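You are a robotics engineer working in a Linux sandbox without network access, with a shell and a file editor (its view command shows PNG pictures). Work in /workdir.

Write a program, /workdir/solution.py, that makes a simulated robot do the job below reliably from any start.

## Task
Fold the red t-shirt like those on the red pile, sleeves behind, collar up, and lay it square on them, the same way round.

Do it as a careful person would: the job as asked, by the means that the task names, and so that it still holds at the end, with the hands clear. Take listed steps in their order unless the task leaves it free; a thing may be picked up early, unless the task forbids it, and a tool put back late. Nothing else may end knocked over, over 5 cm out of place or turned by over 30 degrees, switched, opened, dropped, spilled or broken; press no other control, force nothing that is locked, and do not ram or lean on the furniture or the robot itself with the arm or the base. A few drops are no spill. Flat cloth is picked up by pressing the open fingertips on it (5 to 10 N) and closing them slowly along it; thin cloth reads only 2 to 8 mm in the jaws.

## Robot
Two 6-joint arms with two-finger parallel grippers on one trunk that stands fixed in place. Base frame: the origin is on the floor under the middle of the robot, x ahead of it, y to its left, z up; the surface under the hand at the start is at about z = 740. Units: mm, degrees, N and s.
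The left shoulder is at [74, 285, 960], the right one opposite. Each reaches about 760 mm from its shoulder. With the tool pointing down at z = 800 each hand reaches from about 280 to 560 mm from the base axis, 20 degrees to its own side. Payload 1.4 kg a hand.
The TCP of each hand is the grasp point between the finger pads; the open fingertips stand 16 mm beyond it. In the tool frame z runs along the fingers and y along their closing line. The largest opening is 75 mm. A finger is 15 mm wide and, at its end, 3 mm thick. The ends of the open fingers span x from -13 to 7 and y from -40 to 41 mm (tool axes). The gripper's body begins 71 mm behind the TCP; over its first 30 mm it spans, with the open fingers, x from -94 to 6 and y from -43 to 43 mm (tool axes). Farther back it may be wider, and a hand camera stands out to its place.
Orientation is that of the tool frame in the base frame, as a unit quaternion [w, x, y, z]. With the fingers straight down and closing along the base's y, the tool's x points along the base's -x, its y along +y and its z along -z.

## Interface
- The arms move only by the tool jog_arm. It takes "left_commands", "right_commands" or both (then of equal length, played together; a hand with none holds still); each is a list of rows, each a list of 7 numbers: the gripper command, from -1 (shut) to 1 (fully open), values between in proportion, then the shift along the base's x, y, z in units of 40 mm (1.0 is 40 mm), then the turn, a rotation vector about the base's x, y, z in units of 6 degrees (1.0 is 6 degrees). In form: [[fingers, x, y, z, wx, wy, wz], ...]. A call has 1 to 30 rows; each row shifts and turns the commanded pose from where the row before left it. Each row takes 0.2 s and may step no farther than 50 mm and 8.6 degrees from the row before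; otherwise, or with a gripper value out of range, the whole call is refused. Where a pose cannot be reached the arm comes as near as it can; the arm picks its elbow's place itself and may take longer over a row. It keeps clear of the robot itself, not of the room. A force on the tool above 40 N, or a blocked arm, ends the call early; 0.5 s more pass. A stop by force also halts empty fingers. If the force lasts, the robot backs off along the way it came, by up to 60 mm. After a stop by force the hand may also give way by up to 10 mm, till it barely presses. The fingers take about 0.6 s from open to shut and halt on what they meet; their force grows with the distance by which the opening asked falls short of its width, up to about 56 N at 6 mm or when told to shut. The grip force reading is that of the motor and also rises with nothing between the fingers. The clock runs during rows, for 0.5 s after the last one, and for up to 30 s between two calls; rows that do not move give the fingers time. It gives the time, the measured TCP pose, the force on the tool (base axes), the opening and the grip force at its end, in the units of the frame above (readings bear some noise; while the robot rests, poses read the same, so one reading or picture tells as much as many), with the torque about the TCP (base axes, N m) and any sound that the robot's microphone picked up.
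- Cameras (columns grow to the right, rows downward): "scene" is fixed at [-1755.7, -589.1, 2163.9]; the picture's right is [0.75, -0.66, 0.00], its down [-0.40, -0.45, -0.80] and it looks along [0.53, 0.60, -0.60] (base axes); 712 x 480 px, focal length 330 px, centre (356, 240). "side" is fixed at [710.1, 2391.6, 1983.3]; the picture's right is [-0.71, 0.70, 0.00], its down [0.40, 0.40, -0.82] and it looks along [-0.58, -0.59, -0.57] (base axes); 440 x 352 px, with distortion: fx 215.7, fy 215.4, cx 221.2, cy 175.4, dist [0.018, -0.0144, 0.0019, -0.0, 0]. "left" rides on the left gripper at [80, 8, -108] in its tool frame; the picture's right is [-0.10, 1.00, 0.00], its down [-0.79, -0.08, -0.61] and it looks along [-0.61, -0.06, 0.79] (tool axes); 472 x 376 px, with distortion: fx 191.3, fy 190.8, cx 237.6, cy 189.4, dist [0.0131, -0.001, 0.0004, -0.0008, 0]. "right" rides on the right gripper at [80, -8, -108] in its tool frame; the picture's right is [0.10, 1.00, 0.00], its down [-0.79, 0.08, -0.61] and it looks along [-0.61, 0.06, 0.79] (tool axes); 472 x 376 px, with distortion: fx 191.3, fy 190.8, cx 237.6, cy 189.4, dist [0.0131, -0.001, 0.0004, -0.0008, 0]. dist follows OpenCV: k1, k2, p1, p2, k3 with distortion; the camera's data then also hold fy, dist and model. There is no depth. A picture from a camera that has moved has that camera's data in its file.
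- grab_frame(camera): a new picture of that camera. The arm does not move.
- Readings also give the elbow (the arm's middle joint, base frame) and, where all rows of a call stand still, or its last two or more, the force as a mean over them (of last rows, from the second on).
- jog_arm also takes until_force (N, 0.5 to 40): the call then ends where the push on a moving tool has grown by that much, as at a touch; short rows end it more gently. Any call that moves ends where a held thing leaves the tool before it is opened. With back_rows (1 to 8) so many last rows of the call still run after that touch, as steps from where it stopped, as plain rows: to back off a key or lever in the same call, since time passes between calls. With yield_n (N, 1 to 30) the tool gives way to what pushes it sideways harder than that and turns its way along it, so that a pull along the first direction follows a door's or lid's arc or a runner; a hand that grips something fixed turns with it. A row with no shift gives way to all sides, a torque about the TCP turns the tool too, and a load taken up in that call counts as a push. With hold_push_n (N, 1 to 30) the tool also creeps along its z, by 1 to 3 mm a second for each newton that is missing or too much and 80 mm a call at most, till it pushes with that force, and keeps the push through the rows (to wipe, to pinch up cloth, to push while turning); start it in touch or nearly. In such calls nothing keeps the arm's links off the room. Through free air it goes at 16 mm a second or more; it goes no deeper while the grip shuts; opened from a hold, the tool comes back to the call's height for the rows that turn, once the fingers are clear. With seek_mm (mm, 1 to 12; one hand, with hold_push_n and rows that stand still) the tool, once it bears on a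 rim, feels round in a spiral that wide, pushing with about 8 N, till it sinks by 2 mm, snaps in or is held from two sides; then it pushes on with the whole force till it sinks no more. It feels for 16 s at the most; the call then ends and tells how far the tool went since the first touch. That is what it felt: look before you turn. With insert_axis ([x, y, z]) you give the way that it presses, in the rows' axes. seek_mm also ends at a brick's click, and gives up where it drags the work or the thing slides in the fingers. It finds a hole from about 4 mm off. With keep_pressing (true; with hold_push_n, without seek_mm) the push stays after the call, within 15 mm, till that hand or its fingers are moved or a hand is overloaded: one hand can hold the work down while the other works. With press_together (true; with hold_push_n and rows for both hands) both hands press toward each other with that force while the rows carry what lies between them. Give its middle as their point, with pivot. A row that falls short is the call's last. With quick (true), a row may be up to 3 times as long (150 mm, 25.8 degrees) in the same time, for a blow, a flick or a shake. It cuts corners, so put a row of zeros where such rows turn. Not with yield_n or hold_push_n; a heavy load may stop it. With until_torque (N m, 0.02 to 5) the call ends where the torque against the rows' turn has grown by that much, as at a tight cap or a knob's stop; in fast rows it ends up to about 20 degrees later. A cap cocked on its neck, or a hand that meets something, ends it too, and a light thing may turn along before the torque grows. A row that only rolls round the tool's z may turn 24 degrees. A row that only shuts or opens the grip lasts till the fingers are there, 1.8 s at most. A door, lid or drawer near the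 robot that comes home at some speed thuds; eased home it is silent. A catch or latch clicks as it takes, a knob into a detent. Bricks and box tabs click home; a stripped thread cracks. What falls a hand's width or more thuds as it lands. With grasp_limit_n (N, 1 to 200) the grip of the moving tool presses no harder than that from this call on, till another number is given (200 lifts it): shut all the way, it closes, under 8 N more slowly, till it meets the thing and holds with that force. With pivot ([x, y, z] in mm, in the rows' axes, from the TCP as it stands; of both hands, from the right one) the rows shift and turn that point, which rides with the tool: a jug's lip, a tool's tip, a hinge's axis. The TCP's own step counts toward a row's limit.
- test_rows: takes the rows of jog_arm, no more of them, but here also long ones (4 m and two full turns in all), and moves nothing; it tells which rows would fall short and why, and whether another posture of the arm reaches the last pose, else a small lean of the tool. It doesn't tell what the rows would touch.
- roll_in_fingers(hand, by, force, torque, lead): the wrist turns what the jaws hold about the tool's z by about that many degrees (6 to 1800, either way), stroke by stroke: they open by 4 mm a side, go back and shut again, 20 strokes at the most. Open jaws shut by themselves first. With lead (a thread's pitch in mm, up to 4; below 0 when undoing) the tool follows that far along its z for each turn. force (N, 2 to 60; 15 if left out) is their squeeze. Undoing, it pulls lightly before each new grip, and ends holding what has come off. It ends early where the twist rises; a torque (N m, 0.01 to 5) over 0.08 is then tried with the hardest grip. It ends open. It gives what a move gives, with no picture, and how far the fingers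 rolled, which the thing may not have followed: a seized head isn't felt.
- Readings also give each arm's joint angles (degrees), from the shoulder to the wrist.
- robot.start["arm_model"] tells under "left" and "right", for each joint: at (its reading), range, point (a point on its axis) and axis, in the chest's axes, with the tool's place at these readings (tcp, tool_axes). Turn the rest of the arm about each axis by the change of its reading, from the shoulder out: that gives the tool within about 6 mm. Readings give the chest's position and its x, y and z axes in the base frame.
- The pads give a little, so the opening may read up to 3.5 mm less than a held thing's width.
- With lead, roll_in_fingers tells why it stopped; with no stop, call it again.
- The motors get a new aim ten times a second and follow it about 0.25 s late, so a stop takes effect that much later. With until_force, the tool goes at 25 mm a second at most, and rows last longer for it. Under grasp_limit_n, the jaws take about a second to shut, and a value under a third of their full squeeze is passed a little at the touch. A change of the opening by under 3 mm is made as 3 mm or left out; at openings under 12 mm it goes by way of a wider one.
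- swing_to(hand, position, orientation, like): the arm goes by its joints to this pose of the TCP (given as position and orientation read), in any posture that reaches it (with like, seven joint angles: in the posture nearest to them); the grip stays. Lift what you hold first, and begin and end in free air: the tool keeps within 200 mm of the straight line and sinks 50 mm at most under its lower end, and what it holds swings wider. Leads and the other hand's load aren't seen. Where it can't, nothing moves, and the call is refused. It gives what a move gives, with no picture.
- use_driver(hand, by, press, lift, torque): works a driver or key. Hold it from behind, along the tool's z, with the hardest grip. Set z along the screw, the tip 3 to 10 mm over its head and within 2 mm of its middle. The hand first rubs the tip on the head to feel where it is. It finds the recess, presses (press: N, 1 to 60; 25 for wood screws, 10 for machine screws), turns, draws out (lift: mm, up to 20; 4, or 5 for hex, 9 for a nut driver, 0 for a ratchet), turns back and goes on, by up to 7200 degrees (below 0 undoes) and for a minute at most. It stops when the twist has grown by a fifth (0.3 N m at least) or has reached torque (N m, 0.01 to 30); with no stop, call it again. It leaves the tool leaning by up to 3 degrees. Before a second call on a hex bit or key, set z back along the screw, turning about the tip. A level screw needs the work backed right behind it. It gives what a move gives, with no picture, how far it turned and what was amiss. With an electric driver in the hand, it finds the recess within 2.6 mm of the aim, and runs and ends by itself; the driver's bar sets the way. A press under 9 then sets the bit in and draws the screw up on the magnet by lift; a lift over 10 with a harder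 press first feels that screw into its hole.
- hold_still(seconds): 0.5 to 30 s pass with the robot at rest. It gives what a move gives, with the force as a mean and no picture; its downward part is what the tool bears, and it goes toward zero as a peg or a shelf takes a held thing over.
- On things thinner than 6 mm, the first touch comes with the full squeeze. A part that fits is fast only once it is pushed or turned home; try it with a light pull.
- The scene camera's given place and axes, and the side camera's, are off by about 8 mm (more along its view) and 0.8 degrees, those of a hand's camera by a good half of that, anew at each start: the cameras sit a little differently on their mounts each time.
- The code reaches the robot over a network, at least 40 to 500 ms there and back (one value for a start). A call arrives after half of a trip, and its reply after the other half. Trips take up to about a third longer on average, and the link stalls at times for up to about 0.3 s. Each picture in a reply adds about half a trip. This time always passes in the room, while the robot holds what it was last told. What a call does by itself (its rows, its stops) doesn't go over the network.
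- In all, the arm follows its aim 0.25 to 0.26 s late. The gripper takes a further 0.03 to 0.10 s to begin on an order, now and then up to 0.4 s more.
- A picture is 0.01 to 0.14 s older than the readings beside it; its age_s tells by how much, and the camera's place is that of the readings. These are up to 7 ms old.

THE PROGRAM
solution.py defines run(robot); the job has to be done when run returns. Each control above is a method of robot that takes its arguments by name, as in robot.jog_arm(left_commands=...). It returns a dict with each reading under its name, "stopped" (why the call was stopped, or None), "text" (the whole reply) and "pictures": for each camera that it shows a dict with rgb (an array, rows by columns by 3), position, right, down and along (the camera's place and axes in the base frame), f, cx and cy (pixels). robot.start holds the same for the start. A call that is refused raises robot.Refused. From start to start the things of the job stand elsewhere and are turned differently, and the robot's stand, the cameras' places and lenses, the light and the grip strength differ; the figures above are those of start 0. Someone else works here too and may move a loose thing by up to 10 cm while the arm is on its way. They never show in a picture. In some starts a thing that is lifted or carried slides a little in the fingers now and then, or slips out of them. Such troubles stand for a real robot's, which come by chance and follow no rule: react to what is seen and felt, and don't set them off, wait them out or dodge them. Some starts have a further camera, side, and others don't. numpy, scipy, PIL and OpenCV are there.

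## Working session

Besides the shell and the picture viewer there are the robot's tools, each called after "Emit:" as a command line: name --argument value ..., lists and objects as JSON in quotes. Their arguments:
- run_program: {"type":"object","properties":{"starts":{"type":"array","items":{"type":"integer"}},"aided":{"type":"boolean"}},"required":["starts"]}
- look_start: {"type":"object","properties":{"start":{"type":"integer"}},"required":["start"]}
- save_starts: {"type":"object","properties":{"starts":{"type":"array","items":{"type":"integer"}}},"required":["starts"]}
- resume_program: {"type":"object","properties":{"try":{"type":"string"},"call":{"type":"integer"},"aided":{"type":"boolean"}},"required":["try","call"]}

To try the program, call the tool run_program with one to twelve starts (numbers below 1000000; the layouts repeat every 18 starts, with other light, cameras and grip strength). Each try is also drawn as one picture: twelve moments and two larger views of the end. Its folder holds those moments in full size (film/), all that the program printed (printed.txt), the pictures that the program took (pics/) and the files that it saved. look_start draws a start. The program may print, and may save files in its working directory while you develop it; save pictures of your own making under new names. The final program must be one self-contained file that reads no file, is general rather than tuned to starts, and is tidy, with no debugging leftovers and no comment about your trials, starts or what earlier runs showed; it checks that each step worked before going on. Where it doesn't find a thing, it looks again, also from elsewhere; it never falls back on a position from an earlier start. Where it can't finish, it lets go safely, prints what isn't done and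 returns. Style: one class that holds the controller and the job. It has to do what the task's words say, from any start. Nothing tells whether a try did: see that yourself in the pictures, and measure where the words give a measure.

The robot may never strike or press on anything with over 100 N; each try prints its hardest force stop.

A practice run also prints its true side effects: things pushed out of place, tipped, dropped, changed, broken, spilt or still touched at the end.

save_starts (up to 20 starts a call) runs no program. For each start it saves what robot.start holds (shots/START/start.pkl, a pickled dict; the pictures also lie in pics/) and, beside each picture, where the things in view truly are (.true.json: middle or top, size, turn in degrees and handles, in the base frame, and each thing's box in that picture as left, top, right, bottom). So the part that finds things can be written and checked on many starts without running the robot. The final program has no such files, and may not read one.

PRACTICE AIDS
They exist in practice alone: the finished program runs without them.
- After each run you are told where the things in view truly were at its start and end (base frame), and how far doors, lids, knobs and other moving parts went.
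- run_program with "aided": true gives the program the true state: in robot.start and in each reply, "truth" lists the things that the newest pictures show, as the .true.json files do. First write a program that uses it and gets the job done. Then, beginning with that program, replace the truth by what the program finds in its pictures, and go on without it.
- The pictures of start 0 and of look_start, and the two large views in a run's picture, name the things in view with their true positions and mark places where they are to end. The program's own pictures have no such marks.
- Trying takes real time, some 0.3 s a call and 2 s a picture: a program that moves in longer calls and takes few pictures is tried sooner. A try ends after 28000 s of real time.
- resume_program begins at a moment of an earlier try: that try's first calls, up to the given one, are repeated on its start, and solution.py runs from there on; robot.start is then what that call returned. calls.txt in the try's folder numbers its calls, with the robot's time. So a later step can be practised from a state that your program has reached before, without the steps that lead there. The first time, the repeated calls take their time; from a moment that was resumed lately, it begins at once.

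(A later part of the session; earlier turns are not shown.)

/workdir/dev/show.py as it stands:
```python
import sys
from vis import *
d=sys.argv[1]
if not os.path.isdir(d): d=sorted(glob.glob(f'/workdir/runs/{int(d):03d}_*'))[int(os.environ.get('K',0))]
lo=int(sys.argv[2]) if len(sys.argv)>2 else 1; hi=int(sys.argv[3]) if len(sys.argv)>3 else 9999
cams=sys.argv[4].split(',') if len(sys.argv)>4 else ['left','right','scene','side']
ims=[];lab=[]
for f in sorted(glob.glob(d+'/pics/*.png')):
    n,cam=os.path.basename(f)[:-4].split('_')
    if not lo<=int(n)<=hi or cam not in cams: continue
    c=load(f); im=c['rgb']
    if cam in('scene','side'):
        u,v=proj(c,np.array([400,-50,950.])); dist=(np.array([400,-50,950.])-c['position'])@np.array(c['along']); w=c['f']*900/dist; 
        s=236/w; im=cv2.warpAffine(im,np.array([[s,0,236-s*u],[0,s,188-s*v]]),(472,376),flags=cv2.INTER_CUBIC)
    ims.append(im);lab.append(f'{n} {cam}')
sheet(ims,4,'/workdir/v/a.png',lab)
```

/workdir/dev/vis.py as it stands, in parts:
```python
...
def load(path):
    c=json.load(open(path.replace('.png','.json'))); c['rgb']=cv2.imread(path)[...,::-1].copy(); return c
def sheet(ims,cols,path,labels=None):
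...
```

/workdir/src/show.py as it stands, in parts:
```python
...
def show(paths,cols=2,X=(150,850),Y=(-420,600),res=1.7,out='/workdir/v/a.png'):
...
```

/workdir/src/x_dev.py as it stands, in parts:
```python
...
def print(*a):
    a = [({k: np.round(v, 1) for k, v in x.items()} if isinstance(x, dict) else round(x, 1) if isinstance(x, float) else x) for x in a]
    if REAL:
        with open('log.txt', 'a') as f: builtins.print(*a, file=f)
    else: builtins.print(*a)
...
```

```bash
cd /workdir/src; cat a_geo.py b_see.py
```

```text
"""Folds a red t-shirt like those on the red pile and lays it on them.

Lengths are in mm, in the robot's base frame. Headings, yaws and leans are in degrees.
"""
import cv2
import numpy as np
from scipy import ndimage
from scipy.spatial.transform import Rotation

HANDS = ("left", "right")
UP = np.array([0.0, 0.0, 1.0])
TABLE = 740.0           # height of the table top
FINGERTIP = 16.0        # the fingertips stand this far beyond the TCP
JOINTS = [0, 1, 3, 4, 5, 6]     # the six real joints among the seven readings


# ---------------------------------------------------------------- geometry

def vec(*values):
    return np.array(values, float)


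def unit(vector):
    return vector / np.linalg.norm(vector)


def rotation(vector):
    return cv2.Rodrigues(np.asarray(vector, float))[0]


def rotation_vector(matrix):
    return Rotation.from_matrix(matrix).as_rotvec()


def axes_of(heading):
    """The level unit vectors along a heading and to the left of it."""
    c, s = np.cos(np.radians(heading)), np.sin(np.radians(heading))
    return vec(c, s, 0), vec(-s, c, 0)


def heading_of(vector):
    return np.degrees(np.arctan2(vector[1], vector[0]))


def at_height(point, z):
    return vec(point[0], point[1], z)


def tool_axes(yaw, lean=0.0, toward=None):
    """Fingers down and closing across the yaw, then leant so that they point `toward`."""
    across = axes_of(yaw if toward is None else toward)[1]
    return rotation(-np.radians(lean) * across) @ rotation(np.radians(yaw) * UP) @ np.diag([-1.0, 1, -1])


# -------------------------------------------------------------- kinematics

def read_arm(start, hand):
    model = start["arm_model"][hand]
    chest, frame = np.array(start["chest position"]), np.array(start["chest axes"]).T
    limits = np.array(model["range"])[JOINTS] + [4, -4]
    limits[2, 0] = 30       # a straighter elbow is close to singular
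    axes = np.array(model["axis"])[JOINTS] @ frame.T
    return {"at": np.radians(model["at"])[JOINTS],
            "limits": np.radians(limits).T,
            "points": np.array(model["point"])[JOINTS] @ frame.T + chest,
            "axes": axes / np.linalg.norm(axes, axis=1)[:, None],
            "tcp": frame @ model["tcp"] + chest,
            "tool": Rotation.from_matrix(frame @ np.array(model["tool_axes"]).T).as_matrix()}


def forward(arm, joints):
    """The tool's place and axes, and the joints' points and axes, at these joint angles."""
    turn, shift, points, axes = np.eye(3), np.zeros(3), [], []
    for point, axis, angle in zip(arm["points"], arm["axes"], joints - arm["at"]):
        points.append(turn @ point + shift)
        axes.append(turn @ axis)
        turn = turn @ rotation(axis * angle)
        shift = points[-1] - turn @ point
    return turn @ arm["tcp"] + shift, turn @ arm["tool"], np.array(points), np.array(axes)


def inverse(arm, place, axes, joints):
    """Joint angles that reach the place, with the tool's axes as near as the limits allow."""
    weight = 10.0
    joints = np.clip(joints, *arm["limits"])
    for _ in range(40):
        now, now_axes, points, hinges = forward(arm, joints)
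        error = np.r_[place - now, weight * rotation_vector(axes @ now_axes.T)]
        jacobian = np.vstack([np.cross(hinges, now - points).T, weight * hinges.T])
        damping = 20 + 30 * np.linalg.norm(error[:3])
        free, step = np.ones(6, bool), np.zeros(6)
        for _ in range(4):
            part = jacobian[:, free]
            rest = error - jacobian[:, ~free] @ step[~free]
            step[free] = np.linalg.solve(part.T @ part + damping * np.eye(free.sum()), part.T @ rest)
            allowed = np.clip(joints + step, *arm["limits"]) - joints
            blocked, step = np.abs(allowed - step) > 1e-9, allowed
            if not blocked.any():
                break
            free &= ~blocked
        joints = joints + step * min(1, 0.4 / max(np.abs(step).max(), 1e-9))
        if np.abs(step).max() < 1e-3:
            break
    return joints


def joint_errors(arm, joints):
    """Matrix from an arm's 18 error terms (offset, sag, backlash) to its joints' errors."""
    place, axes, points, hinges = forward(arm, joints)
    links = [(1, 1.2, (points[1] + points[2]) / 2), (2, 1.0, (points[2] + points[3]) / 2),
             (4, 0.5, points[4]), (5, 0.8, place - 110 * axes[:, 2])]
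    torque = sum(0.0098 * mass * (np.cross(UP, centre - points) * hinges).sum(1) * (np.arange(6) <= last)
                 for last, mass, centre in links)
    return np.hstack([np.eye(6), np.diag(torque), np.diag(np.tanh(torque / 0.08))])


def camera_errors(arm, joints, camera):
    """Matrix from those terms and the mount's six to the turn and shift of the hand's camera."""
    _, axes, points, hinges = forward(arm, joints)
    jacobian = np.vstack([hinges.T, np.cross(hinges, camera["position"] - points).T])
    return np.hstack([jacobian @ joint_errors(arm, joints), np.kron(np.eye(2), axes)])


# ---------------------------------------------------------------- pictures

def corrected(camera, error):
    turn = rotation(error[:3])
    return {**camera, "position": camera["position"] + error[3:],
            **{name: turn @ camera[name] for name in ("right", "down", "along")}}


def sample(camera, image, points):
    """The image's values where the camera sees the points; zero outside the picture."""
    rays = (points - camera["position"]).astype("f4")
    depth = np.maximum(rays @ np.float32(camera["along"]), 1)
    x, y = rays @ np.float32(camera["right"]) / depth, rays @ np.float32(camera["down"]) / depth
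    k1, k2, p1, p2, k3 = camera.get("dist", (0, 0, 0, 0, 0))
    r2 = np.minimum(x * x + y * y, 4)
    gain = 1 + r2 * (k1 + r2 * (k2 + r2 * k3))
    column = camera["cx"] + camera["f"] * (x * gain + 2 * p1 * x * y + p2 * (r2 + 2 * x * x))
    row = camera["cy"] + camera.get("fy", camera["f"]) * (y * gain + 2 * p2 * x * y + p1 * (r2 + 2 * y * y))
    return cv2.remap(image, (column - 0.5).astype("f4"), (row - 0.5).astype("f4"), cv2.INTER_LINEAR)


def grown(mask, by):
    return cv2.dilate(mask.astype("u1"), np.ones((2 * by + 1, 2 * by + 1))) > 0


def colour_layers(rgb):
    """Per pixel: redness (0 to 1), log brightness, is bare wood, is not hidden by the robot."""
    log = np.log(rgb.astype("f4") + 6)
    smooth = cv2.GaussianBlur(log, (0, 0), 1)
    warm, yellow, bright = smooth[..., 0] - smooth[..., 1], smooth[..., 1] - smooth[..., 2], smooth.mean(2)
    red = warm > 0.55
    likely = ~red & (yellow > 0.17) & (bright > 4.3)
    if not likely.any():
        likely = np.ones_like(red)
    warm0, yellow0, bright0 = (np.median(layer[likely]) for layer in (warm, yellow, bright))
    wood = (np.abs(warm - warm0) < 0.11) & (np.abs(yellow - yellow0) < 0.15) & (bright > bright0 - 0.55)
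    rim = grown(red, 3) & (bright > bright0 - 1) & (warm > warm0 - 0.05)
    robot = grown((warm < warm0 - 0.03) & (yellow < yellow0 - 0.12) & (bright < bright0 - 0.45), 3)
    known = red | wood | rim & grown(wood, 4)
    return np.dstack([np.clip((warm - 0.3) / 0.5, 0, 1), log.mean(2), ~grown(~wood, 1), known & ~robot]).astype("f4")


def table_features(camera, layers, points, blur, grain_weight):
    """The cloth's outline and the wood's grain as one camera sees them on the table, and their weights."""
    def soften(image, sigma=blur):
        return cv2.GaussianBlur(image, (0, 0), sigma)

    rays = (points - camera["position"]).astype("f4")
    distance = np.linalg.norm(rays, axis=2)
    quality = np.clip(-rays[..., 2] / distance * (400 / distance) ** 2, 0, 1)
    cloth, table = sample(camera, layers, points + 7 * UP), sample(camera, layers, points)
    known = soften(cloth[..., 3])
    outline = soften(cloth[..., 0] * cloth[..., 3]) / (known + 1e-3)
    wood = (table[..., 2] > 0.99).astype("f4")
    shade, bare = table[..., 1] * wood, soften(wood)
    grain = soften(shade) / (bare + 1e-3) - soften(shade, 4 * blur) / (soften(wood, 4 * blur) + 1e-3)
    weights = [np.clip(5 * known - 4, 0, 1) * (0.15 if grain_weight else 1), np.clip(5 * bare - 4, 0, 1) * grain_weight]
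    return [outline / 0.12, grain / 0.012], quality * np.array(weights), rays


def fit_errors(cameras, design, spread):
    """The error terms with which all cameras agree on the table (Gauss-Newton, coarse to fine).

    design[n] takes the terms to the turn and shift of camera n; spread holds their likely sizes.
    """
    layers = [colour_layers(camera["rgb"]) for camera in cameras]
    terms, flat = np.zeros(len(spread)), np.vstack(design)
    for cell, blur, grain_weight in [(10, 24, 0)] * 3 + [(6, 12, 0)] * 3 + [(4, 6, 0.3)] * 3 + [(3, 3, 1)] * 4:
        points = np.dstack(np.broadcast_arrays(*np.ogrid[230:860:cell, -700:600:cell], TABLE))
        views = [table_features(corrected(camera, rows @ terms), layer, points, blur / cell, grain_weight)
                 for camera, layer, rows in zip(cameras, layers, design)]
        values, weights, rays = (np.array(part, "f4") for part in zip(*views))
        normal, gradient = np.zeros((len(flat), len(flat))), np.zeros(len(flat))
        for value, weight in zip(values.swapaxes(0, 1), weights.swapaxes(0, 1)):
            def mean(images):
                return (images * weight).sum(0) / (weight.sum(0) + 1e-6)

            weight /= 1 + (value - mean(value)) ** 2
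            slope_x, slope_y = (mean(slope) for slope in np.gradient(value, cell, axis=(1, 2)))
            used = ((weight > 0.02).sum(0) > 1) & (np.hypot(slope_x, slope_y) > 0.01)
            slope, residual, weighted = np.c_[slope_x[used], slope_y[used]], value - mean(value), []
            for n, ray in enumerate(rays[:, used]):
                pull = np.c_[slope, -(slope * ray[:, :2]).sum(1) / ray[:, 2]]
                jacobian, block = -np.c_[np.cross(ray, pull), pull].astype(float), slice(6 * n, 6 * n + 6)
                weighted.append(jacobian * weight[n][used][:, None])
                normal[block, block] += weighted[-1].T @ jacobian
                gradient[block] += weighted[-1].T @ residual[n][used]
            weighted = np.hstack(weighted)
            normal -= weighted.T @ (weighted / (weight.sum(0)[used][:, None] + 1e-6))
        trust = (cell / blur) ** 2 / 12
        terms -= 1.3 * np.linalg.solve(trust * flat.T @ normal @ flat + np.diag(spread ** -2.0),
                                       trust * flat.T @ gradient + terms / spread ** 2)
    return terms


# ------------------------------------------------------- shapes on the table

CELL = 2.0
GRID = np.dstack(np.broadcast_arrays(*np.ogrid[100:940:CELL, -900:760:CELL], 0.0))


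def red_map(cameras, height):
    """Which cells of the grid look red at this height; near and steep views count the most."""
    points = GRID + height * UP
    total, weight = 0, 1e-9
    for camera in cameras:
        seen = sample(camera, colour_layers(camera["rgb"]), points)
        rays = (points - camera["position"]) / 400
        quality = (rays[..., 2] ** 2 / (rays ** 2).sum(2) ** 2) ** 2 * (seen[..., 3] > 0.99)
        total, weight = total + quality * seen[..., 0], weight + quality
    return ndimage.binary_opening(cv2.GaussianBlur(total / weight, (0, 0), 0.7) > 0.5, np.ones((2, 2)))


def red_shapes(cameras, height, span=(-np.inf, np.inf)):
    """The red things of this height within this span of y, each with its outline, its area and its print."""
    def filled(cells):
        return ndimage.binary_fill_holes(ndimage.binary_closing(cells, np.ones((7, 7))))

    red = red_map(cameras, height)
    within = (GRID[..., 1] > span[0]) & (GRID[..., 1] < span[1])
    labels, count = ndimage.label(filled(red) & filled(red_map(cameras, TABLE + 4)) & within)
    shapes = []
    for mask in (labels == n for n in range(1, count + 1)):
        if mask.sum() * CELL ** 2 > 15000:
            edge = max(cv2.findContours(mask.astype("u1"), cv2.RETR_EXTERNAL, cv2.CHAIN_APPROX_NONE)[0], key=len)
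            pale = ndimage.binary_erosion(mask, iterations=3) & ~red
            patches = ndimage.label(grown(pale, 5))[0] * pale
            largest = pale & (patches == np.bincount(patches[pale], minlength=1).argmax())
            shapes.append({"outline": evenly(GRID[edge[::-1, 0, 1], edge[::-1, 0, 0], :2]),
                           "area": GRID[mask][:, :2], "print": GRID[largest][:, :2]})
    return shapes


def evenly(outline):
    """A closed outline, smoothed, running anticlockwise with a point every millimetre."""
    outline = ndimage.gaussian_filter1d(outline, 1.0, axis=0, mode="wrap")
    closed = np.vstack([outline, outline[:1]])
    if (closed[:-1, 0] * closed[1:, 1] - closed[1:, 0] * closed[:-1, 1]).sum() < 0:
        closed = closed[::-1]
    along = np.r_[0, np.cumsum(np.linalg.norm(np.diff(closed, axis=0), axis=1))]
    return np.stack([np.interp(np.arange(along[-1]), along, column) for column in closed.T], 1)


def bends(outline, span):
    """How far the outline turns at each point, judged over this span; corners that jut out are positive."""
    before, after = outline - np.roll(outline, span, 0), np.roll(outline, -span, 0) - outline
    return np.degrees(np.arctan2(before[:, 0] * after[:, 1] - before[:, 1] * after[:, 0], (before * after).sum(1)))


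def corners(outline, span, least):
    """Indices of the corners that turn by at least this much."""
    bend = bends(outline, span)
    return np.flatnonzero((bend == ndimage.maximum_filter1d(bend, 2 * span - 1, mode="wrap")) & (bend > least))


def edge_from(outline, index, first, last):
    """Middle, direction (away from the index) and roughness of the outline between these offsets."""
    points = outline[(index + np.linspace(first, last, 30).astype(int)) % len(outline)]
    middle = points.mean(0)
    _, spread, directions = np.linalg.svd(points - middle)
    return middle, directions[0] * np.sign(directions[0] @ (points[-1] - points[0])), spread[1] / 30 ** 0.5


def crossing(point, direction, other, other_direction):
    return point + direction * np.linalg.solve(np.c_[direction, -other_direction], other - point)[0]


def hem_corners(shape):
    """The hem's corners in a heap, each as (corner, way along the hem, way along the side seam).

    One forms the heap's long tip; the other is the square corner about a hem's width from it.
    """
    outline, middle = shape["outline"], shape["area"].mean(0)
    tip = outline[np.argmax(np.linalg.norm(outline - middle, axis=1))]
    found = []
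    for index in corners(outline, 24, 50):
        edges = [edge_from(outline, index, 10 * way, 45 * way) for way in (1, -1)]
        hem, seam = sorted(edges, key=lambda edge: -edge[1] @ (tip - outline[index]))
        distance = np.linalg.norm(outline[index] - tip)
        if 280 < distance < 470 and abs(hem[1] @ seam[1]) < 0.6 and hem[1] @ (tip - outline[index]) > 0.8 * distance:
            found.append((hem[2] + seam[2] + abs(distance - 370) / 40, crossing(*hem[:2], *seam[:2]), hem[1], seam[1]))
    if not found:
        return None
    square = min(found, key=lambda entry: entry[0])[1:]
    outward = unit(tip - middle)
    way = np.sign(outward[0] * (square[0] - middle)[1] - outward[1] * (square[0] - middle)[0])
    near_tip = np.linalg.norm(outline - tip, axis=1) < 90
    index = np.argmax(np.where(near_tip, outline @ (outward + 0.8 * way * vec(-outward[1], outward[0])), -np.inf))
    point, seam, _ = edge_from(outline, index, 12 * way, 90 * way)
    hem = way * vec(-seam[1], seam[0])
    end = np.percentile((outline[near_tip & ((outline - point) @ hem < 22)] - point) @ seam, 10)
    return (point + end * seam, hem, seam), square


def rectangle(shape, heading=0.0):
    """Heading (near the given one) and middle of a folded shirt's near edge, its width and its length."""
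    outline = shape["outline"]
    steps = np.roll(outline, -10, 0) - np.roll(outline, 10, 0)
    angles = np.arctan2(steps[:, 1], steps[:, 0])
    mean = np.exp(4j * angles).mean()
    for _ in range(3):
        agrees = np.cos(4 * angles - np.angle(mean)) > 0.8
        mean = np.exp(4j * angles[agrees]).mean()
    heading += (np.degrees(np.angle(mean)) / 4 - heading + 45) % 90 - 45
    along, left = axes_of(heading)
    u, v = outline @ along[:2], outline @ left[:2]

    def sides(values, others):
        inner = np.abs(others - (others.max() + others.min()) / 2) < 0.35 * np.ptp(others)
        low = values < (values.max() + values.min()) / 2
        return np.median(values[inner & low]), np.median(values[inner & ~low])

    near, (right_side, left_side) = sides(u, v)[0], sides(v, u)
    return {"heading": heading, "foot": near * along + (left_side + right_side) / 2 * left,
            "width": left_side - right_side, "length": u.max() - near}


def extent(shape, point, way):
    """The two places (lowest first) where the line through the point along `way` leaves the shape."""
    offsets = shape["outline"] - point[:2]
    along = offsets[np.abs(offsets @ vec(-way[1], way[0])) < 12] @ way[:2]
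    return np.median(along[along < along.mean()]), np.median(along[along > along.mean()])


def collar_tips(shape, along, left):
    """The two tips of the collar, left one first, at the far end of a shirt that lies face up."""
    outline = shape["outline"]
    bend = bends(outline, 14)
    middle = shape["print"].mean(0) @ left[:2]
    tips = [i for i in corners(outline, 14, 18) if outline[i] @ along[:2] > (outline @ along[:2]).max() - 70]
    pairs = []
    for a in tips:
        for b in tips:
            span = outline[a] - outline[b]
            misfit = abs(span @ left[:2] - 138) + abs(span @ along[:2]) / 2 + abs((outline[a] + outline[b]) / 2 @ left[:2] - middle) / 2
            if misfit < 50:
                pairs.append((misfit - (bend[a] + bend[b]) / 4, a, b))
    return outline[list(min(pairs)[1:])] if pairs else None


def print_lines(shape, heading):
    """The heading, near the given one, at which the print's straight lines stand out most sharply."""
    def sharpness(angle):
        across = shape["print"] @ axes_of(angle)[1][:2]
        counts = ndimage.gaussian_filter1d(np.bincount((across - across.min()).astype(int) + 5).astype(float), 2)
        return (counts ** 2).sum()

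    return max(heading + np.arange(-25, 25.1, 0.5), key=sharpness)
```

```bash
cd /workdir; ls runs/022_start0 runs/022_start0/film | head -80; cat runs/022_start0/log.txt | cut -c1-260; cat src/show.py src/dv.py
```

```text
runs/022_start0:
calls.txt
film
film.png
hover021.pkl
hover043.pkl
hover100.pkl
log.txt
mark107.pkl
mark113.pkl
mark117.pkl
pics
printed.txt
solution.py
state_T1.pkl
state_laid.pkl
state_pushed.pkl
state_spread.pkl
view000.pkl
view040.pkl
view061.pkl
view070.pkl
view080.pkl
view090.pkl
view097.pkl
view125.pkl
view135.pkl
view145.pkl
view155.pkl

runs/022_start0/film:
00_0s.png
01_33s.png
02_60s.png
03_71s.png
04_93s.png
05_115s.png
06_140s.png
07_167s.png
08_192s.png
09_203s.png
10_235s.png
11_274s.png
   cal [ 0.9 -0.2 -0.3 -1.2  1.7  0.7  4.8  1.4 -2. ] [-0.3 -0.1 -0.3 -0.9  0.1  2.7  3.7 -2.8 -3.1]
   HOME {'heading': 0.3, 'foot': array([ 311.6, -551.8,    0. ]), 'width': 270.7, 'length': 330.2}
   pinch at [403 245 740][10 0] [507 -52 741][31 5]
#22 111s t38.0  l[399 243 742] e[2 -1 17] w3.1 r[506 -52 744] e[3 3 18] w2.8
#23 184s t43.2  l[404 283 1372] e[3 -2 -7] w3.1 r[402 -101 1431] e[2 4 -8] w2.8
#24 196s t44.0  l[402 288 1372] e[2 -3 -7] w3.1 r[404 -106 1431] e[4 5 -9] w2.8
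#25 205s t44.8  l[402 294 1372] e[1 -3 -7] w3.1 r[405 -112 1431] e[5 5 -9] w2.8
#26 215s t45.6  l[401 299 1373] e[1 -4 -6] w3.1 r[405 -117 1429] e[4 6 -10] w2.8
#27 224s t46.4  l[402 305 1373] e[1 -4 -6] w3.1 r[405 -123 1431] e[4 6 -9] w2.8
#28 231s t47.3  l[400 309 1373] e[-1 -6 -6] w3.1 r[403 -128 1429] e[3 7 -10] w2.8
== hang
   truth [368 70 768] [402 302 1369] [413 -137 1429] [353 -162 871] [402 312 880]
#30 271s t51.9  l[700 305 1224] e[0 -3 -5] w2.8 r[698 -121 1284] e[-2 7 -4] w2.8
#31 351s t59.9  l[305 306 783] e[20 -2 27] w2.8 r[249 -120 786] e[23 8 31] w2.8
#32 362s t60.8  l[291 306 759] e[5 -2 4] w2.8 r[233 -120 759] e[8 9 3] w2.8
== saved spread 33
   view040 [531 65 742][297 277 760] [248 -130 752] [653 -174 741] [690 313 742] open 0.59 top 787.0 ('[495 -555 769]', 2.0) ('[500 -550 749]', 0.0)
   weft 8.0 warp 1.0
   T1 [485.9  50.3 740. ] -212.8 237.9 {'heading': -1.3, 'foot': array([234. ,  69.9,   0. ]), 'width': 451.3, 'length': 487.7}
   pinch at [470 272 740][90 0] [500 -146 740][90 0]
#44 507s t85.5  l[474 269 742] e[8 -2 16] w3.4 r[503 -147 742] e[8 1 17] w2.8
#45 555s t89.3  l[537 408 1147] e[-3 0 -3] w3.4 r[538 -7 1138] e[-2 2 -12] w2.8
#46 563s t90.1  l[538 413 1142] e[-2 -2 -7] w3.4 r[537 -11 1138] e[-3 4 -12] w2.8
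#47 571s t91.0  l[538 418 1146] e[-2 -2 -4] w3.4 r[537 -18 1138] e[-2 3 -12] w2.8
#48 579s t91.8  l[539 425 1145] e[-1 -2 -5] w3.4 r[537 -23 1138] e[-2 3 -11] w2.8
#49 587s t92.6  l[540 430 1143] e[-1 -3 -7] w3.4 r[537 -27 1139] e[-2 5 -10] w2.8
#50 595s t93.4  l[539 432 1145] e[-1 -7 -5] w3.4 r[537 -31 1138] e[-3 8 -11] w2.8
== T1 hang
   truth [531 181 813] [515 454 844] [488 23 828] [546 -56 923] [547 472 900]
#52 676s t101.7  l[282 470 783] e[20 -1 30] w3.1 r[282 12 781] e[20 3 28] w2.8
#53 688s t102.8  l[266 470 756] e[4 -1 4] w3.1 r[265 12 756] e[3 4 4] w2.8
== saved T1 54
   view061 [586 215 742][510 450 703] [492 57 741] [432 -18 741] [474 481 640] open 0.49 top 770.0 ('[495 -555 769]', 2.0) ('[500 -550 749]', 0.0)
   PILE {'heading': 0.5, 'foot': array([ 311.2, -559.2,    0. ]), 'width': 266.8, 'length': 342.1}
   push [ 495.2 -557.5    0. ] [-15.5 120.9   0. ] -1.2 15.5
   lean 24 18 19.6
#62 736s t123.4  r[500 -598 759] e[7 -22 11] w19.3
== pushed
   view070 [586 215 742][510 450 703] [492 57 741] [432 -18 741] [474 481 640] open 0.49 top 770.0 ('[492 -441 769]', -2.0) ('[496 -451 749]', -3.0)
   PILE {'heading': -2.6, 'foot': array([ 308.2, -436.9,    0. ]), 'width': 266.1, 'length': 340.6}
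   push [ 492.  -444.8    0. ] [-23.3 125.4   0. ] -0.2 32.4
   lean 16 0 28.8
#71 763s t140.0  r[499 -475 747] e[5 -13 2] w29.7
#72 764s t140.8  r[499 -474 747] e[5 -13 2] w29.7
== pushed
   view080 [586 215 742][510 450 703] [492 57 741] [432 -18 741] [474 481 640] open 0.49 top 770.0 ('[480 -317 769]', -3.0) ('[483 -326 749]', -3.0)
   PILE {'heading': -3.0, 'foot': array([ 296.4, -310.9,    0. ]), 'width': 265.3, 'length': 341.2}
   push [ 480.2 -319.8    0. ] [-29.8 125.6   0. ] -0.0 41.1
   lean 0 0 64.0
#81 793s t158.3  r[492 -350 742] e[8 -13 2] w64.4
#82 796s t159.0  r[492 -349 742] e[8 -13 2] w64.4
== pushed
   view090 [586 215 742][510 450 703] [492 57 741] [432 -17 741] [474 481 640] open 0.49 top 770.0 ('[461 -195 769]', -2.0) ('[465 -202 749]', -3.0)
   PILE {'heading': -2.3, 'foot': array([ 283. , -169.8,    0. ]), 'width': 306.0, 'length': 339.1}
   view097 [586 215 742][510 450 703] [492 57 741] [432 -17 741] [474 481 640] open 0.49 top 770.0 ('[461 -195 769]', -2.0) ('[465 -202 749]', -3.0)
== saved pushed 97
   BOX {'heading': -1.0, 'foot': array([244.8, 215.1,   0. ]), 'width': 490.0, 'length': 359.8} [[605.9 285.7]
 [597.8 142. ]] weft -2.5 warp -4.5
   side [256.8  91.5   0. ] [495.6  79.1   0. ] 356.9 -3.0
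   pinch at [257 91 740][15 0] [496 79 742][30 20]
#101 893s t186.3  l[257 90 744] e[4 -5 19] w2.0 r[501 82 751] e[9 6 23] w2.0
#102 959s t191.3  l[315 26 1318] e[6 4 -4] w2.0 r[535 -63 1312] e[0 9 -9] w2.0
#103 966s t192.2  l[313 26 1316] e[8 1 -5] w2.0 r[536 -66 1320] e[-4 8 -2] w2.0
== side hang
   truth [560 -112 1141] [323 -36 811] [274 66 984] [478 -73 1132] [484 36 830]
#108 1048s t201.2  l[300 -58 1083] e[1 -18 26] w2.0 r[538 -78 1082] e[-3 -27 25] w1.7
#109 1064s t202.8  l[301 -39 1060] e[2 1 3] w2.0 r[538 -52 1060] e[-3 -2 2] w1.7
== reverse
   truth [605 -81 881] [306 -255 789] [217 -59 742] [487 -91 872] [482 -174 782]
#114 1140s t208.4  l[293 -312 805] e[4 3 9] w2.0 r[532 -324 801] e[3 1 5] w2.0
== down
   truth [607 -146 799] [303 -257 784] [214 -64 742] [492 -184 802] [482 -174 782]
== saved laid 118
   view125 [607 -144 798][301 -254 783] [213 -64 742] [492 -183 801] [482 -174 782] open 0.28 top 837.0 ('[461 -195 769]', -2.0) ('[465 -202 749]', -3.0)
   push [ 466.1 -196.9    0. ] [  14.1 -120.4    0. ] 0.9 -23.1
   lean 0 0 64.0
#126 1247s t228.6  r[464 -157 743] e[4 20 3] w64.4
#127 1253s t229.3  r[464 -157 743] e[4 20 3] w64.4
== pushed
   view135 [619 -254 799][307 -367 783] [216 -156 742] [505 -294 801] [495 -286 782] open 0.29 top 835.0 ('[476 -305 769]', -1.0) ('[479 -304 749]', -1.0)
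   PILE {'heading': -0.7, 'foot': array([ 217.7, -304.7,    0. ]), 'width': 259.0, 'length': 418.7}
   push [ 401.7 -302.9    0. ] [  61.2 -127.5    0. ] 0.6 -69.7
   lean 0 0 64.0
#136 1308s t246.0  r[395 -272 743] e[2 18 3] w63.8
#137 1316s t246.7  r[396 -273 744] e[3 17 4] w63.8
== pushed
   view145 [674 -351 798][371 -490 782] [258 -287 742] [564 -400 801] [553 -393 782] open 0.29 top 835.0 ('[536 -411 769]', 4.0) ('[537 -404 749]', 4.0)
   PILE {'heading': 4.0, 'foot': array([ 272.4, -431.8,    0. ]), 'width': 257.0, 'length': 425.3}
   push [ 455.6 -414.1    0. ] [  48.4 -142.8    0. ] -3.5 -34.9
   lean 0 0 64.0
#146 1374s t264.1  r[463 -400 742] e[-5 17 2] w63.6
#147 1383s t264.9  r[463 -402 742] e[-4 15 2] w63.8
== pushed
   view155 [726 -465 798][433 -625 782] [307 -429 742] [620 -522 801] [609 -516 782] open 0.29 top 835.0 ('[594 -532 769]', 8.0) ('[593 -525 749]', 9.0)
   PILE {'heading': 6.4, 'foot': array([ 326.9, -568.2,    0. ]), 'width': 253.1, 'length': 426.2}
from dv import *
def show(paths,cols=2,X=(150,850),Y=(-420,600),res=1.7,out='/workdir/v/a.png'):
    ims=[];labs=[]
    for p in paths:
        cams,z,o,T=pickle.load(open(p,'rb'))
        pic=Pic(cams,z,X,Y,res)
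        if isinstance(o,dict) and 'outline' in o: pic.line(o['outline'][::3],closed=True)
        elif isinstance(o,dict):
            for h,(q,R) in o.items(): pic.line([q-20*R[:,1],q+20*R[:,1]],(255,255,255)); pic.dot(q,(255,255,255),2)
        for t in T.values():
            if 'neck' in t:
                pic.dot(t['neck'],(255,255,0))
                for c,k in zip(t['own_corners'],[(0,255,0),(0,160,255),(255,0,255),(0,255,255)]): pic.dot(c,k)
        ims.append(pic.im); labs.append(p.split('runs/')[-1])
    sheet(ims,cols,out,labs)
if __name__=='__main__':
    show([p for a in sys.argv[1:] for p in sorted(glob.glob('/workdir/runs/'+a+'.pkl'))])
import pickle,time,sys,glob,json,os
for f in ('a_geo.py','b_see.py'): exec(open('/workdir/src/'+f).read())
np.set_printoptions(precision=1,suppress=True,linewidth=160)
sys.path.append('/workdir/dev')
from vis import sheet
class Pic:
    def __init__(s,cams,z,X=(150,800),Y=(-400,560),res=1.5):
        s.X,s.Y,s.res=X,Y,res
        P=np.dstack(np.broadcast_arrays(np.arange(X[1],X[0],-res)[:,None],np.arange(Y[1],Y[0],-res)[None],float(z)))
        acc=0;W=0
        for c in cams:
            o=sample(c,np.dstack([c['rgb'].astype('f4'),np.ones(c['rgb'].shape[:2],'f4')]),P); r=P-c['position']
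            dark=(o[...,:3].max(2)<130)&(o[...,0]<o[...,1]*1.4+4); dark=cv2.dilate(dark.astype('u1'),np.ones((5,5)))
            w=((-r[...,2]*1e5/np.linalg.norm(r,axis=2)**3)**6*(o[...,3]>.99)*np.where(dark,1e-6,1))[...,None]; acc=acc+w*o[...,:3]; W=W+w
        s.im=np.clip(acc/(W+1e-30),0,255).astype('u1')
        for x in range(100,1000,100):
            for y in range(-900,900,100): s.dot((x,y),(0,0,255),1 if y else 2)
        for x in range(100,1000,100): s.text((x,Y[1]),x)
        for y in range(-900,900,100): s.text((X[0]+3,y+15),y)
    def px(s,p): return (int(round((s.Y[1]-p[1])/s.res)),int(round((s.X[1]-p[0])/s.res)))
    def dot(s,p,c=(0,255,0),r=3): cv2.circle(s.im,s.px(p),r,c,-1)
    def text(s,p,t,c=(0,0,255)): cv2.putText(s.im,str(t),s.px(p),0,.35,c)
    def line(s,P,c=(0,255,255),closed=False): cv2.polylines(s.im,[np.array([s.px(p) for p in P])],closed,c,1)
```

```bash
cd /workdir/src; python3 -c "
from show import *
show(['/workdir/runs/022_start0/view097.pkl','/workdir/runs/022_start0/view125.pkl'],2,(130,800),(-480,560),1.4)
"
```

```text
(no output)
```

View /workdir/v/a.png

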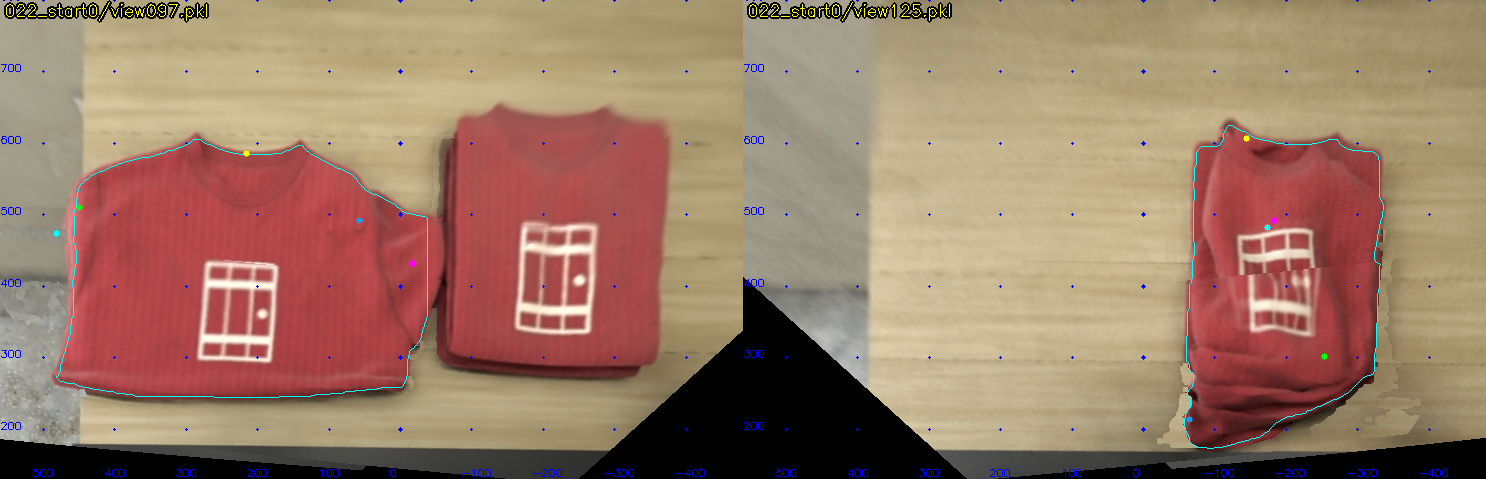

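View /workdir/runs/022_start0/film.png

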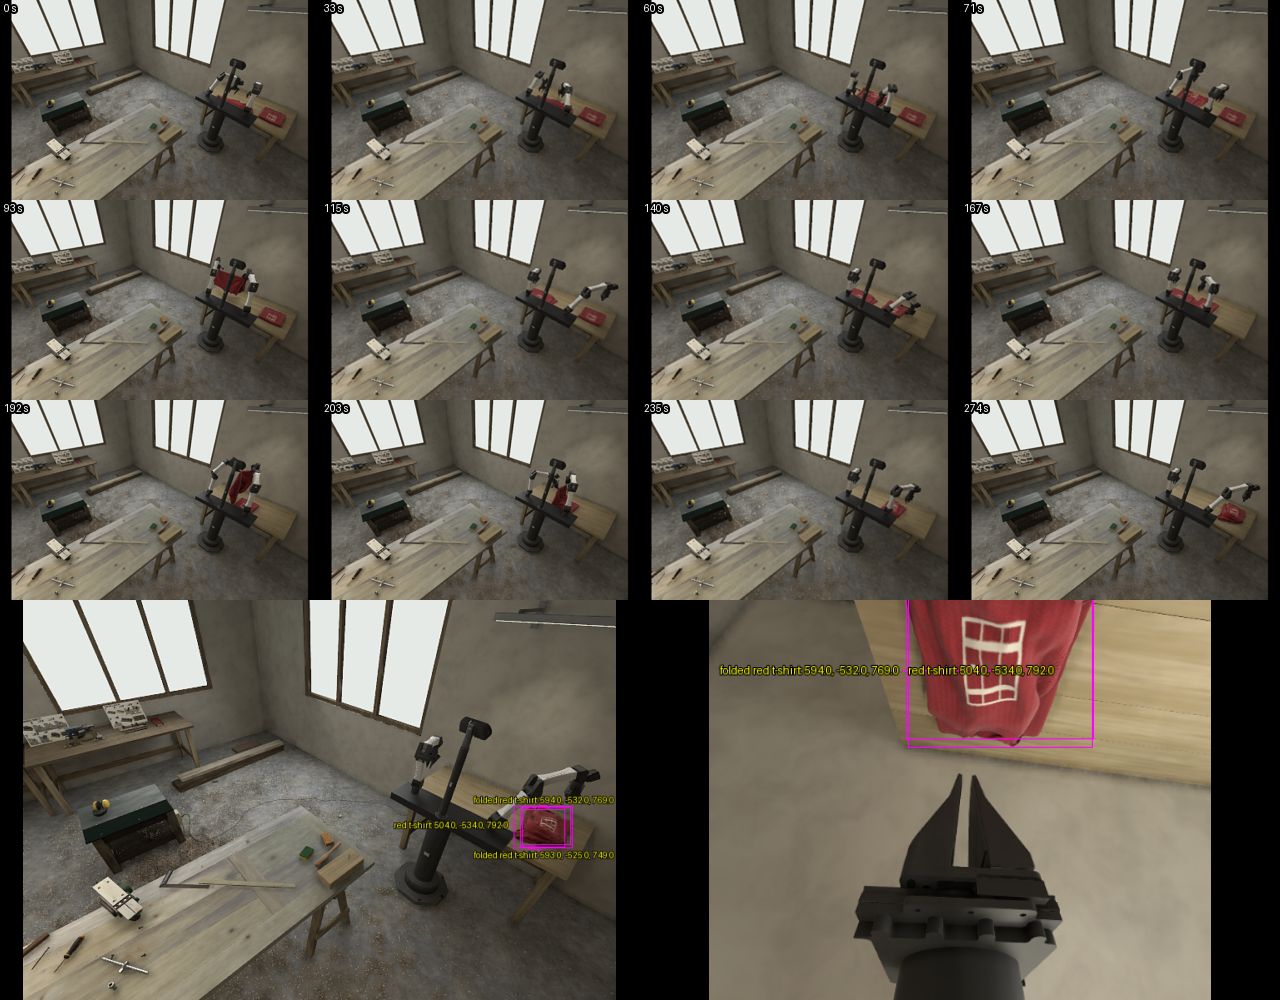

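```bash
cd /workdir; for s in 10 9 3; do echo "--- $s"; grep -v '^#' runs/022_start$s/log.txt | cut -c1-260 | sed -n '/saved T1/,$p'; done; cd src; python3 -c "
from show import *
import glob
P=[]
for s in (10,9):
    v=sorted(glob.glob(f'/workdir/runs/022_start{s}/view*.pkl')); print(v)
"
```

```text
--- 10
== saved T1 54
   view061 [564 237 742][473 461 742] [515 52 742] [452 -4 741] [470 521 753] open 0.48 top 781.0 ('[486 -451 769]', 19.0) ('[486 -448 749]', 16.0)
   PILE {'heading': 17.0, 'foot': array([ 317.6, -503.3,    0. ]), 'width': 268.4, 'length': 340.8}
   push [ 493.6 -449.4    0. ] [-11.5 129.2   0. ] -10.0 -38.3
   lean 8 12 56.8
== pushed
   view070 [564 237 742][473 461 742] [515 52 742] [452 -4 741] [470 521 753] open 0.48 top 781.0 ('[487 -328 769]', 4.0) ('[487 -331 749]', 4.0)
   PILE {'heading': 3.7, 'foot': array([ 308.2, -342.6,    0. ]), 'width': 266.6, 'length': 341.6}
   push [ 491.8 -329.6    0. ] [-40.2 134.5   0. ] -6.7 27.2
   lean 4 0 64.0
== pushed
   view079 [564 237 742][473 461 742] [515 52 742] [452 -4 741] [470 521 753] open 0.48 top 781.0 ('[464 -195 769]', -4.0) ('[465 -204 749]', -4.0)
   PILE {'heading': -2.9, 'foot': array([ 289. , -173.2,    0. ]), 'width': 294.3, 'length': 342.5}
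   view086 [564 237 742][473 461 742] [515 52 742] [452 -4 741] [470 521 753] open 0.48 top 781.0 ('[464 -195 769]', -4.0) ('[465 -204 749]', -4.0)
== saved pushed 86
   BOX {'heading': -0.8, 'foot': array([241.4, 237.7,   0. ]), 'width': 503.5, 'length': 341.2} [[583.7 312.2]
 [577.6 163.5]] weft 0.0 warp -1.5
   side [253.3  92.8   0. ] [510.2  96.8   0. ] 339.2 0.9
   pinch at [253 93 740][15 0] [510 97 743][30 25]
== side hang
   truth [592 -44 1128] [282 41 815] [301 41 969] [431 -70 1100] [416 25 818]
== reverse
   truth [555 -64 850] [250 -176 761] [238 -114 753] [435 -100 841] [402 -203 790]
== down
   truth [554 -176 806] [246 -177 759] [232 -117 748] [451 -162 784] [402 -205 788]
== saved laid 110
   view117 [557 -186 801][246 -176 759] [232 -116 748] [453 -165 784] [402 -205 788] open 0.25 top 845.0 ('[464 -196 769]', -4.0) ('[465 -204 749]', -4.0)
   push [ 472.2 -195.4    0. ] [  15.8 -127.3    0. ] 10.0 -33.4
   lean 0 0 64.0
== pushed
   view127 [566 -271 802][244 -309 759] [225 -251 747] [457 -270 784] [416 -321 788] open 0.26 top 841.0 ('[479 -302 769]', 8.0) ('[470 -285 749]', 9.0)
   PILE {'heading': 8.3, 'foot': array([ 219.9, -335.9,    0. ]), 'width': 259.6, 'length': 406.5}
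   push [ 401.3 -305.     0. ] [  99.8 -143.3    0. ] 8.8 -71.9
   lean 0 0 64.0
== pushed
   view137 [639 -338 801][316 -427 758] [292 -370 747] [529 -356 784] [498 -414 787] open 0.26 top 839.0 ('[558 -385 769]', 18.0) ('[549 -382 749]', 19.0)
   PILE {'heading': 16.2, 'foot': array([ 299.4, -461.6,    0. ]), 'width': 257.3, 'length': 411.7}
   push [ 474.5 -404.9    0. ] [ 20.7 -44.    0. ] 0.8 -25.7
   lean 0 0 64.0
== pushed
   view146 [651 -358 801][329 -450 758] [304 -394 747] [541 -378 784] [510 -435 787] open 0.26 top 839.0 ('[570 -405 769]', 18.0) ('[561 -405 749]', 19.0)
   PILE {'heading': 17.1, 'foot': array([ 313.2, -487.7,    0. ]), 'width': 253.8, 'length': 408.7}
   push [ 486.9 -426.5    0. ] [  6.5 -22.9  -0. ] -0.1 3.8
   lean 0 0 64.0
== pushed
   view155 [654 -366 801][332 -457 758] [307 -401 747] [544 -385 784] [514 -443 787] open 0.26 top 839.0 ('[573 -413 769]', 18.0) ('[564 -412 749]', 19.0)
   PILE {'heading': 16.7, 'foot': array([ 315.7, -492.6,    0. ]), 'width': 255.0, 'length': 408.4}
--- 9
== saved T1 54
   view061 [598 234 742][484 503 741] [508 55 742] [434 -17 741] [462 507 687] open 0.51 top 769.0 ('[561 -520 769]', -1.0) ('[567 -519 749]', -4.0)
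   PILE {'heading': -4.6, 'foot': array([ 362.4, -518. ,    0. ]), 'width': 263.7, 'length': 335.2}
   push [ 545.8 -532.9    0. ] [-60.6 170.5   0. ] 0.8 63.0
   lean 48 12 14.0
== pushed
   view071 [598 234 742][484 503 741] [508 55 742] [434 -17 741] [462 507 687] open 0.51 top 769.0 ('[530 -366 769]', -5.0) ('[551 -450 749]', -5.0)
   PILE {'heading': -5.1, 'foot': array([ 347.4, -395.4,    0. ]), 'width': 334.6, 'length': 320.1}
   push [ 527.5 -447.2    0. ] [-48.  127.5   0. ] 1.1 68.3
   lean 32 0 15.1
== pushed
   view081 [598 234 742][484 503 741] [508 55 742] [434 -17 741] [462 507 687] open 0.51 top 769.0 ('[495 -237 769]', -5.0) ('[514 -320 749]', -5.0)
   PILE {'heading': -5.2, 'foot': array([ 311. , -266.9,    0. ]), 'width': 336.8, 'length': 327.3}
   push [ 490.9 -319.9    0. ] [-45.2 126.4   0. ] 2.2 66.4
   lean 4 0 64.0
== pushed
   view091 [598 234 742][484 503 741] [508 54 742] [431 -15 741] [462 507 687] open 0.51 top 769.0 ('[467 -119 769]', -2.0) ('[490 -195 749]', -2.0)
   PILE {'heading': -1.7, 'foot': array([ 286.1, -149.2,    0. ]), 'width': 348.9, 'length': 331.4}
   view098 [598 234 742][484 503 741] [508 54 742] [431 -15 741] [462 507 687] open 0.51 top 769.0 ('[467 -119 769]', -2.0) ('[490 -195 749]', -2.0)
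== saved pushed 98
   BOX {'heading': -0.4, 'foot': array([247.1, 223.7,   0. ]), 'width': 523.4, 'length': 380.8} [[604.  294.9]
 [601.9 148.5]] weft 0.0 warp -2.5
   side [260.1  89.8   0. ] [500.3  84.1   0. ] 355.8 -1.4
   pinch at [260 90 740][15 0] [500 84 743][30 25]
== side hang
   truth [614 -79 1173] [548 -76 900] [549 -59 1282] [493 -71 1130] [496 4 821]
   view118 [622 -178 781][543 -58 781] [522 -334 769] [517 -252 781] [488 33 749] open 0.38 top 827.0 ('[467 -119 769]', -2.0) ('[490 -195 749]', -2.0)
   pinch at [297 -77 779][10 0] [542 -84 780][15 10]
Traceback (most recent call last):
  File "solution.py", line 822, in run
    try: d.job()
         ~~~~~^^
  File "solution.py", line 757, in job
    self.finish(home, pile, shape)
    ~~~~~~~~~~~^^^^^^^^^^^^^^^^^^^
  File "solution.py", line 760, in finish
    self.onto_pile(shape, pile)
    ~~~~~~~~~~~~~~^^^^^^^^^^^^^
  File "solution.py", line 737, in onto_pile
    self.move(self.both(bar(85, 115), yaws, (15, 0)), self.both(bar(10, 215), yaws, (35, 0)), self.both(bar(-80, 262), yaws, (45, 0), pace=30), {"rows": 3})
    ~~~~~~~~~^^^^^^^^^^^^^^^^^^^^^^^^^^^^^^^^^^^^^^^^^^^^^^^^^^^^^^^^^^^^^^^^^^^^^^^^^^^^^^^^^^^^^^^^^^^^^^^^^^^^^^^^^^^^^^^^^^^^^^^^^^^^^^^^^^^^^^^^^^^^^^^
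  File "solution.py", line 504, in move
    raise RuntimeError(f"the shirt slipped out of the {dropped[0]} hand")
RuntimeError: the shirt slipped out of the right hand

--- 3
== saved T1 56
   view063 [592 236 742][481 481 742] [475 42 745] [439 -8 741] [489 529 755] open 0.51 top 777.0 ('[464 -454 769]', 2.0) ('[470 -449 749]', -1.0)
   PILE {'heading': 0.7, 'foot': array([ 278.9, -461.5,    0. ]), 'width': 269.6, 'length': 340.2}
   push [ 462.9 -459.2    0. ] [ -2.2 132.3   0. ] -1.9 -1.0
   lean 8 0 56.8
== pushed
   view073 [592 236 742][481 481 742] [475 42 745] [439 -8 741] [489 529 755] open 0.51 top 777.0 ('[471 -329 769]', -2.0) ('[474 -338 749]', -5.0)
   PILE {'heading': -3.6, 'foot': array([ 286. , -324.1,    0. ]), 'width': 266.0, 'length': 338.5}
   push [ 469.8 -333.9    0. ] [-16.9 139.7   0. ] 0.6 26.4
   lean 0 0 64.0
== pushed
   view083 [592 236 742][481 481 742] [475 42 745] [439 -8 741] [489 529 755] open 0.51 top 777.0 ('[473 -195 769]', -1.0) ('[478 -200 749]', -4.0)
   PILE {'heading': -1.5, 'foot': array([ 292.8, -163.1,    0. ]), 'width': 327.1, 'length': 337.6}
   view090 [592 236 742][481 481 742] [475 42 745] [439 -8 741] [489 529 755] open 0.51 top 777.0 ('[473 -195 769]', -1.0) ('[478 -200 749]', -4.0)
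== saved pushed 90
   BOX {'heading': -0.9, 'foot': array([241.1, 228.9,   0. ]), 'width': 522.6, 'length': 361.6} [[601.8 306.2]
 [601.6 159.5]] weft 1.0 warp -3.0
   side [253.  93.   0.] [488.5  92.9   0. ] 360.6 -0.0
   pinch at [253 93 740][15 0] [488 93 743][30 25]
Traceback (most recent call last):
  File "solution.py", line 822, in run
    try: d.job()
         ~~~~~^^
  File "solution.py", line 757, in job
    self.finish(home, pile, shape)
    ~~~~~~~~~~~^^^^^^^^^^^^^^^^^^^
  File "solution.py", line 760, in finish
    self.onto_pile(shape, pile)
    ~~~~~~~~~~~~~~^^^^^^^^^^^^^
  File "solution.py", line 709, in onto_pile
    held = self.pinch(self.hover([at_height(near, TABLE), at_height(far, TABLE)], (15, 30), 38))
  File "solution.py", line 816, in pinch
    return super().pinch(poses)
           ~~~~~~~~~~~~~^^^^^^^
  File "solution.py", line 567, in pinch
    self.move(self.shifted(poses, 8 * UP, pace=35), self.shifted(poses, -12 * UP, rows=2), self.shifted(poses, -13 * UP),
    ~~~~~~~~~^^^^^^^^^^^^^^^^^^^^^^^^^^^^^^^^^^^^^^^^^^^^^^^^^^^^^^^^^^^^^^^^^^^^^^^^^^^^^^^^^^^^^^^^^^^^^^^^^^^^^^^^^^^^
  File "solution.py", line 508, in move
    return self.move(*rest, tries=tries - 1) if rest else None
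           ~~~~~~~~~^^^^^^^^^^^^^^^^^^^^^^^^
  File "solution.py", line 508, in move
    return self.move(*rest, tries=tries - 1) if rest else None
           ~~~~~~~~~^^^^^^^^^^^^^^^^^^^^^^^^
  File "solution.py", line 508, in move
    return self.move(*rest, tries=tries - 1) if rest else None
           ~~~~~~~~~^^^^^^^^^^^^^^^^^^^^^^^^
  File "solution.py", line 490, in move
    for row in self.plan(stop, hands) for command in self.commands(row)]
                                                     ~~~~~~~~~~~~~^^^^^
  File "solution.py", line 479, in commands
    count = 1 + int(max(max(np.linalg.norm(shift) / 49.5, np.linalg.norm(turn) / 8.5) for _, shift, turn in steps.values()))
                    ~~~^^^^^^^^^^^^^^^^^^^^^^^^^^^^^^^^^^^^^^^^^^^^^^^^^^^^^^^^^^^^^^^^^^^^^^^^^^^^^^^^^^^^^^^^^^^^^^^^^^^^
ValueError: max() iterable argument is empty

['/workdir/runs/022_start10/view000.pkl', '/workdir/runs/022_start10/view039.pkl', '/workdir/runs/022_start10/view061.pkl', '/workdir/runs/022_start10/view070.pkl', '/workdir/runs/022_start10/view079.pkl', '/workdir/runs/022_start10/view086.pkl', '/workdir/runs/022_start10/view117.pkl', '/workdir/runs/022_start10/view127.pkl', '/workdir/runs/022_start10/view137.pkl', '/workdir/runs/022_start10/view146.pkl', '/workdir/runs/022_start10/view155.pkl']
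['/workdir/runs/022_start9/view000.pkl', '/workdir/runs/022_start9/view040.pkl', '/workdir/runs/022_start9/view061.pkl', '/workdir/runs/022_start9/view071.pkl', '/workdir/runs/022_start9/view081.pkl', '/workdir/runs/022_start9/view091.pkl', '/workdir/runs/022_start9/view098.pkl', '/workdir/runs/022_start9/view118.pkl']
```

```bash
cd /workdir/src; python3 -c "
from dv import *
ims=[];labs=[]
for s in (0,10):
  for p in sorted(glob.glob(f'/workdir/runs/022_start{s}/mark*.pkl')):
    cams=pickle.load(open(p,'rb'))[0]
    for c,h in zip(cams,'LR'): ims.append(c['rgb']); labs.append(p[-18:]+h)
sheet(ims,4,'/workdir/v/b.png',labs)
"; ls /workdir/runs/022_start0/pics | grep -v json | grep -E 'scene|side'
```

```text
000_scene.png
000_side.png
033_scene.png
060_scene.png
124_scene.png
125_side.png
131_scene.png
132_side.png
136_scene.png
```

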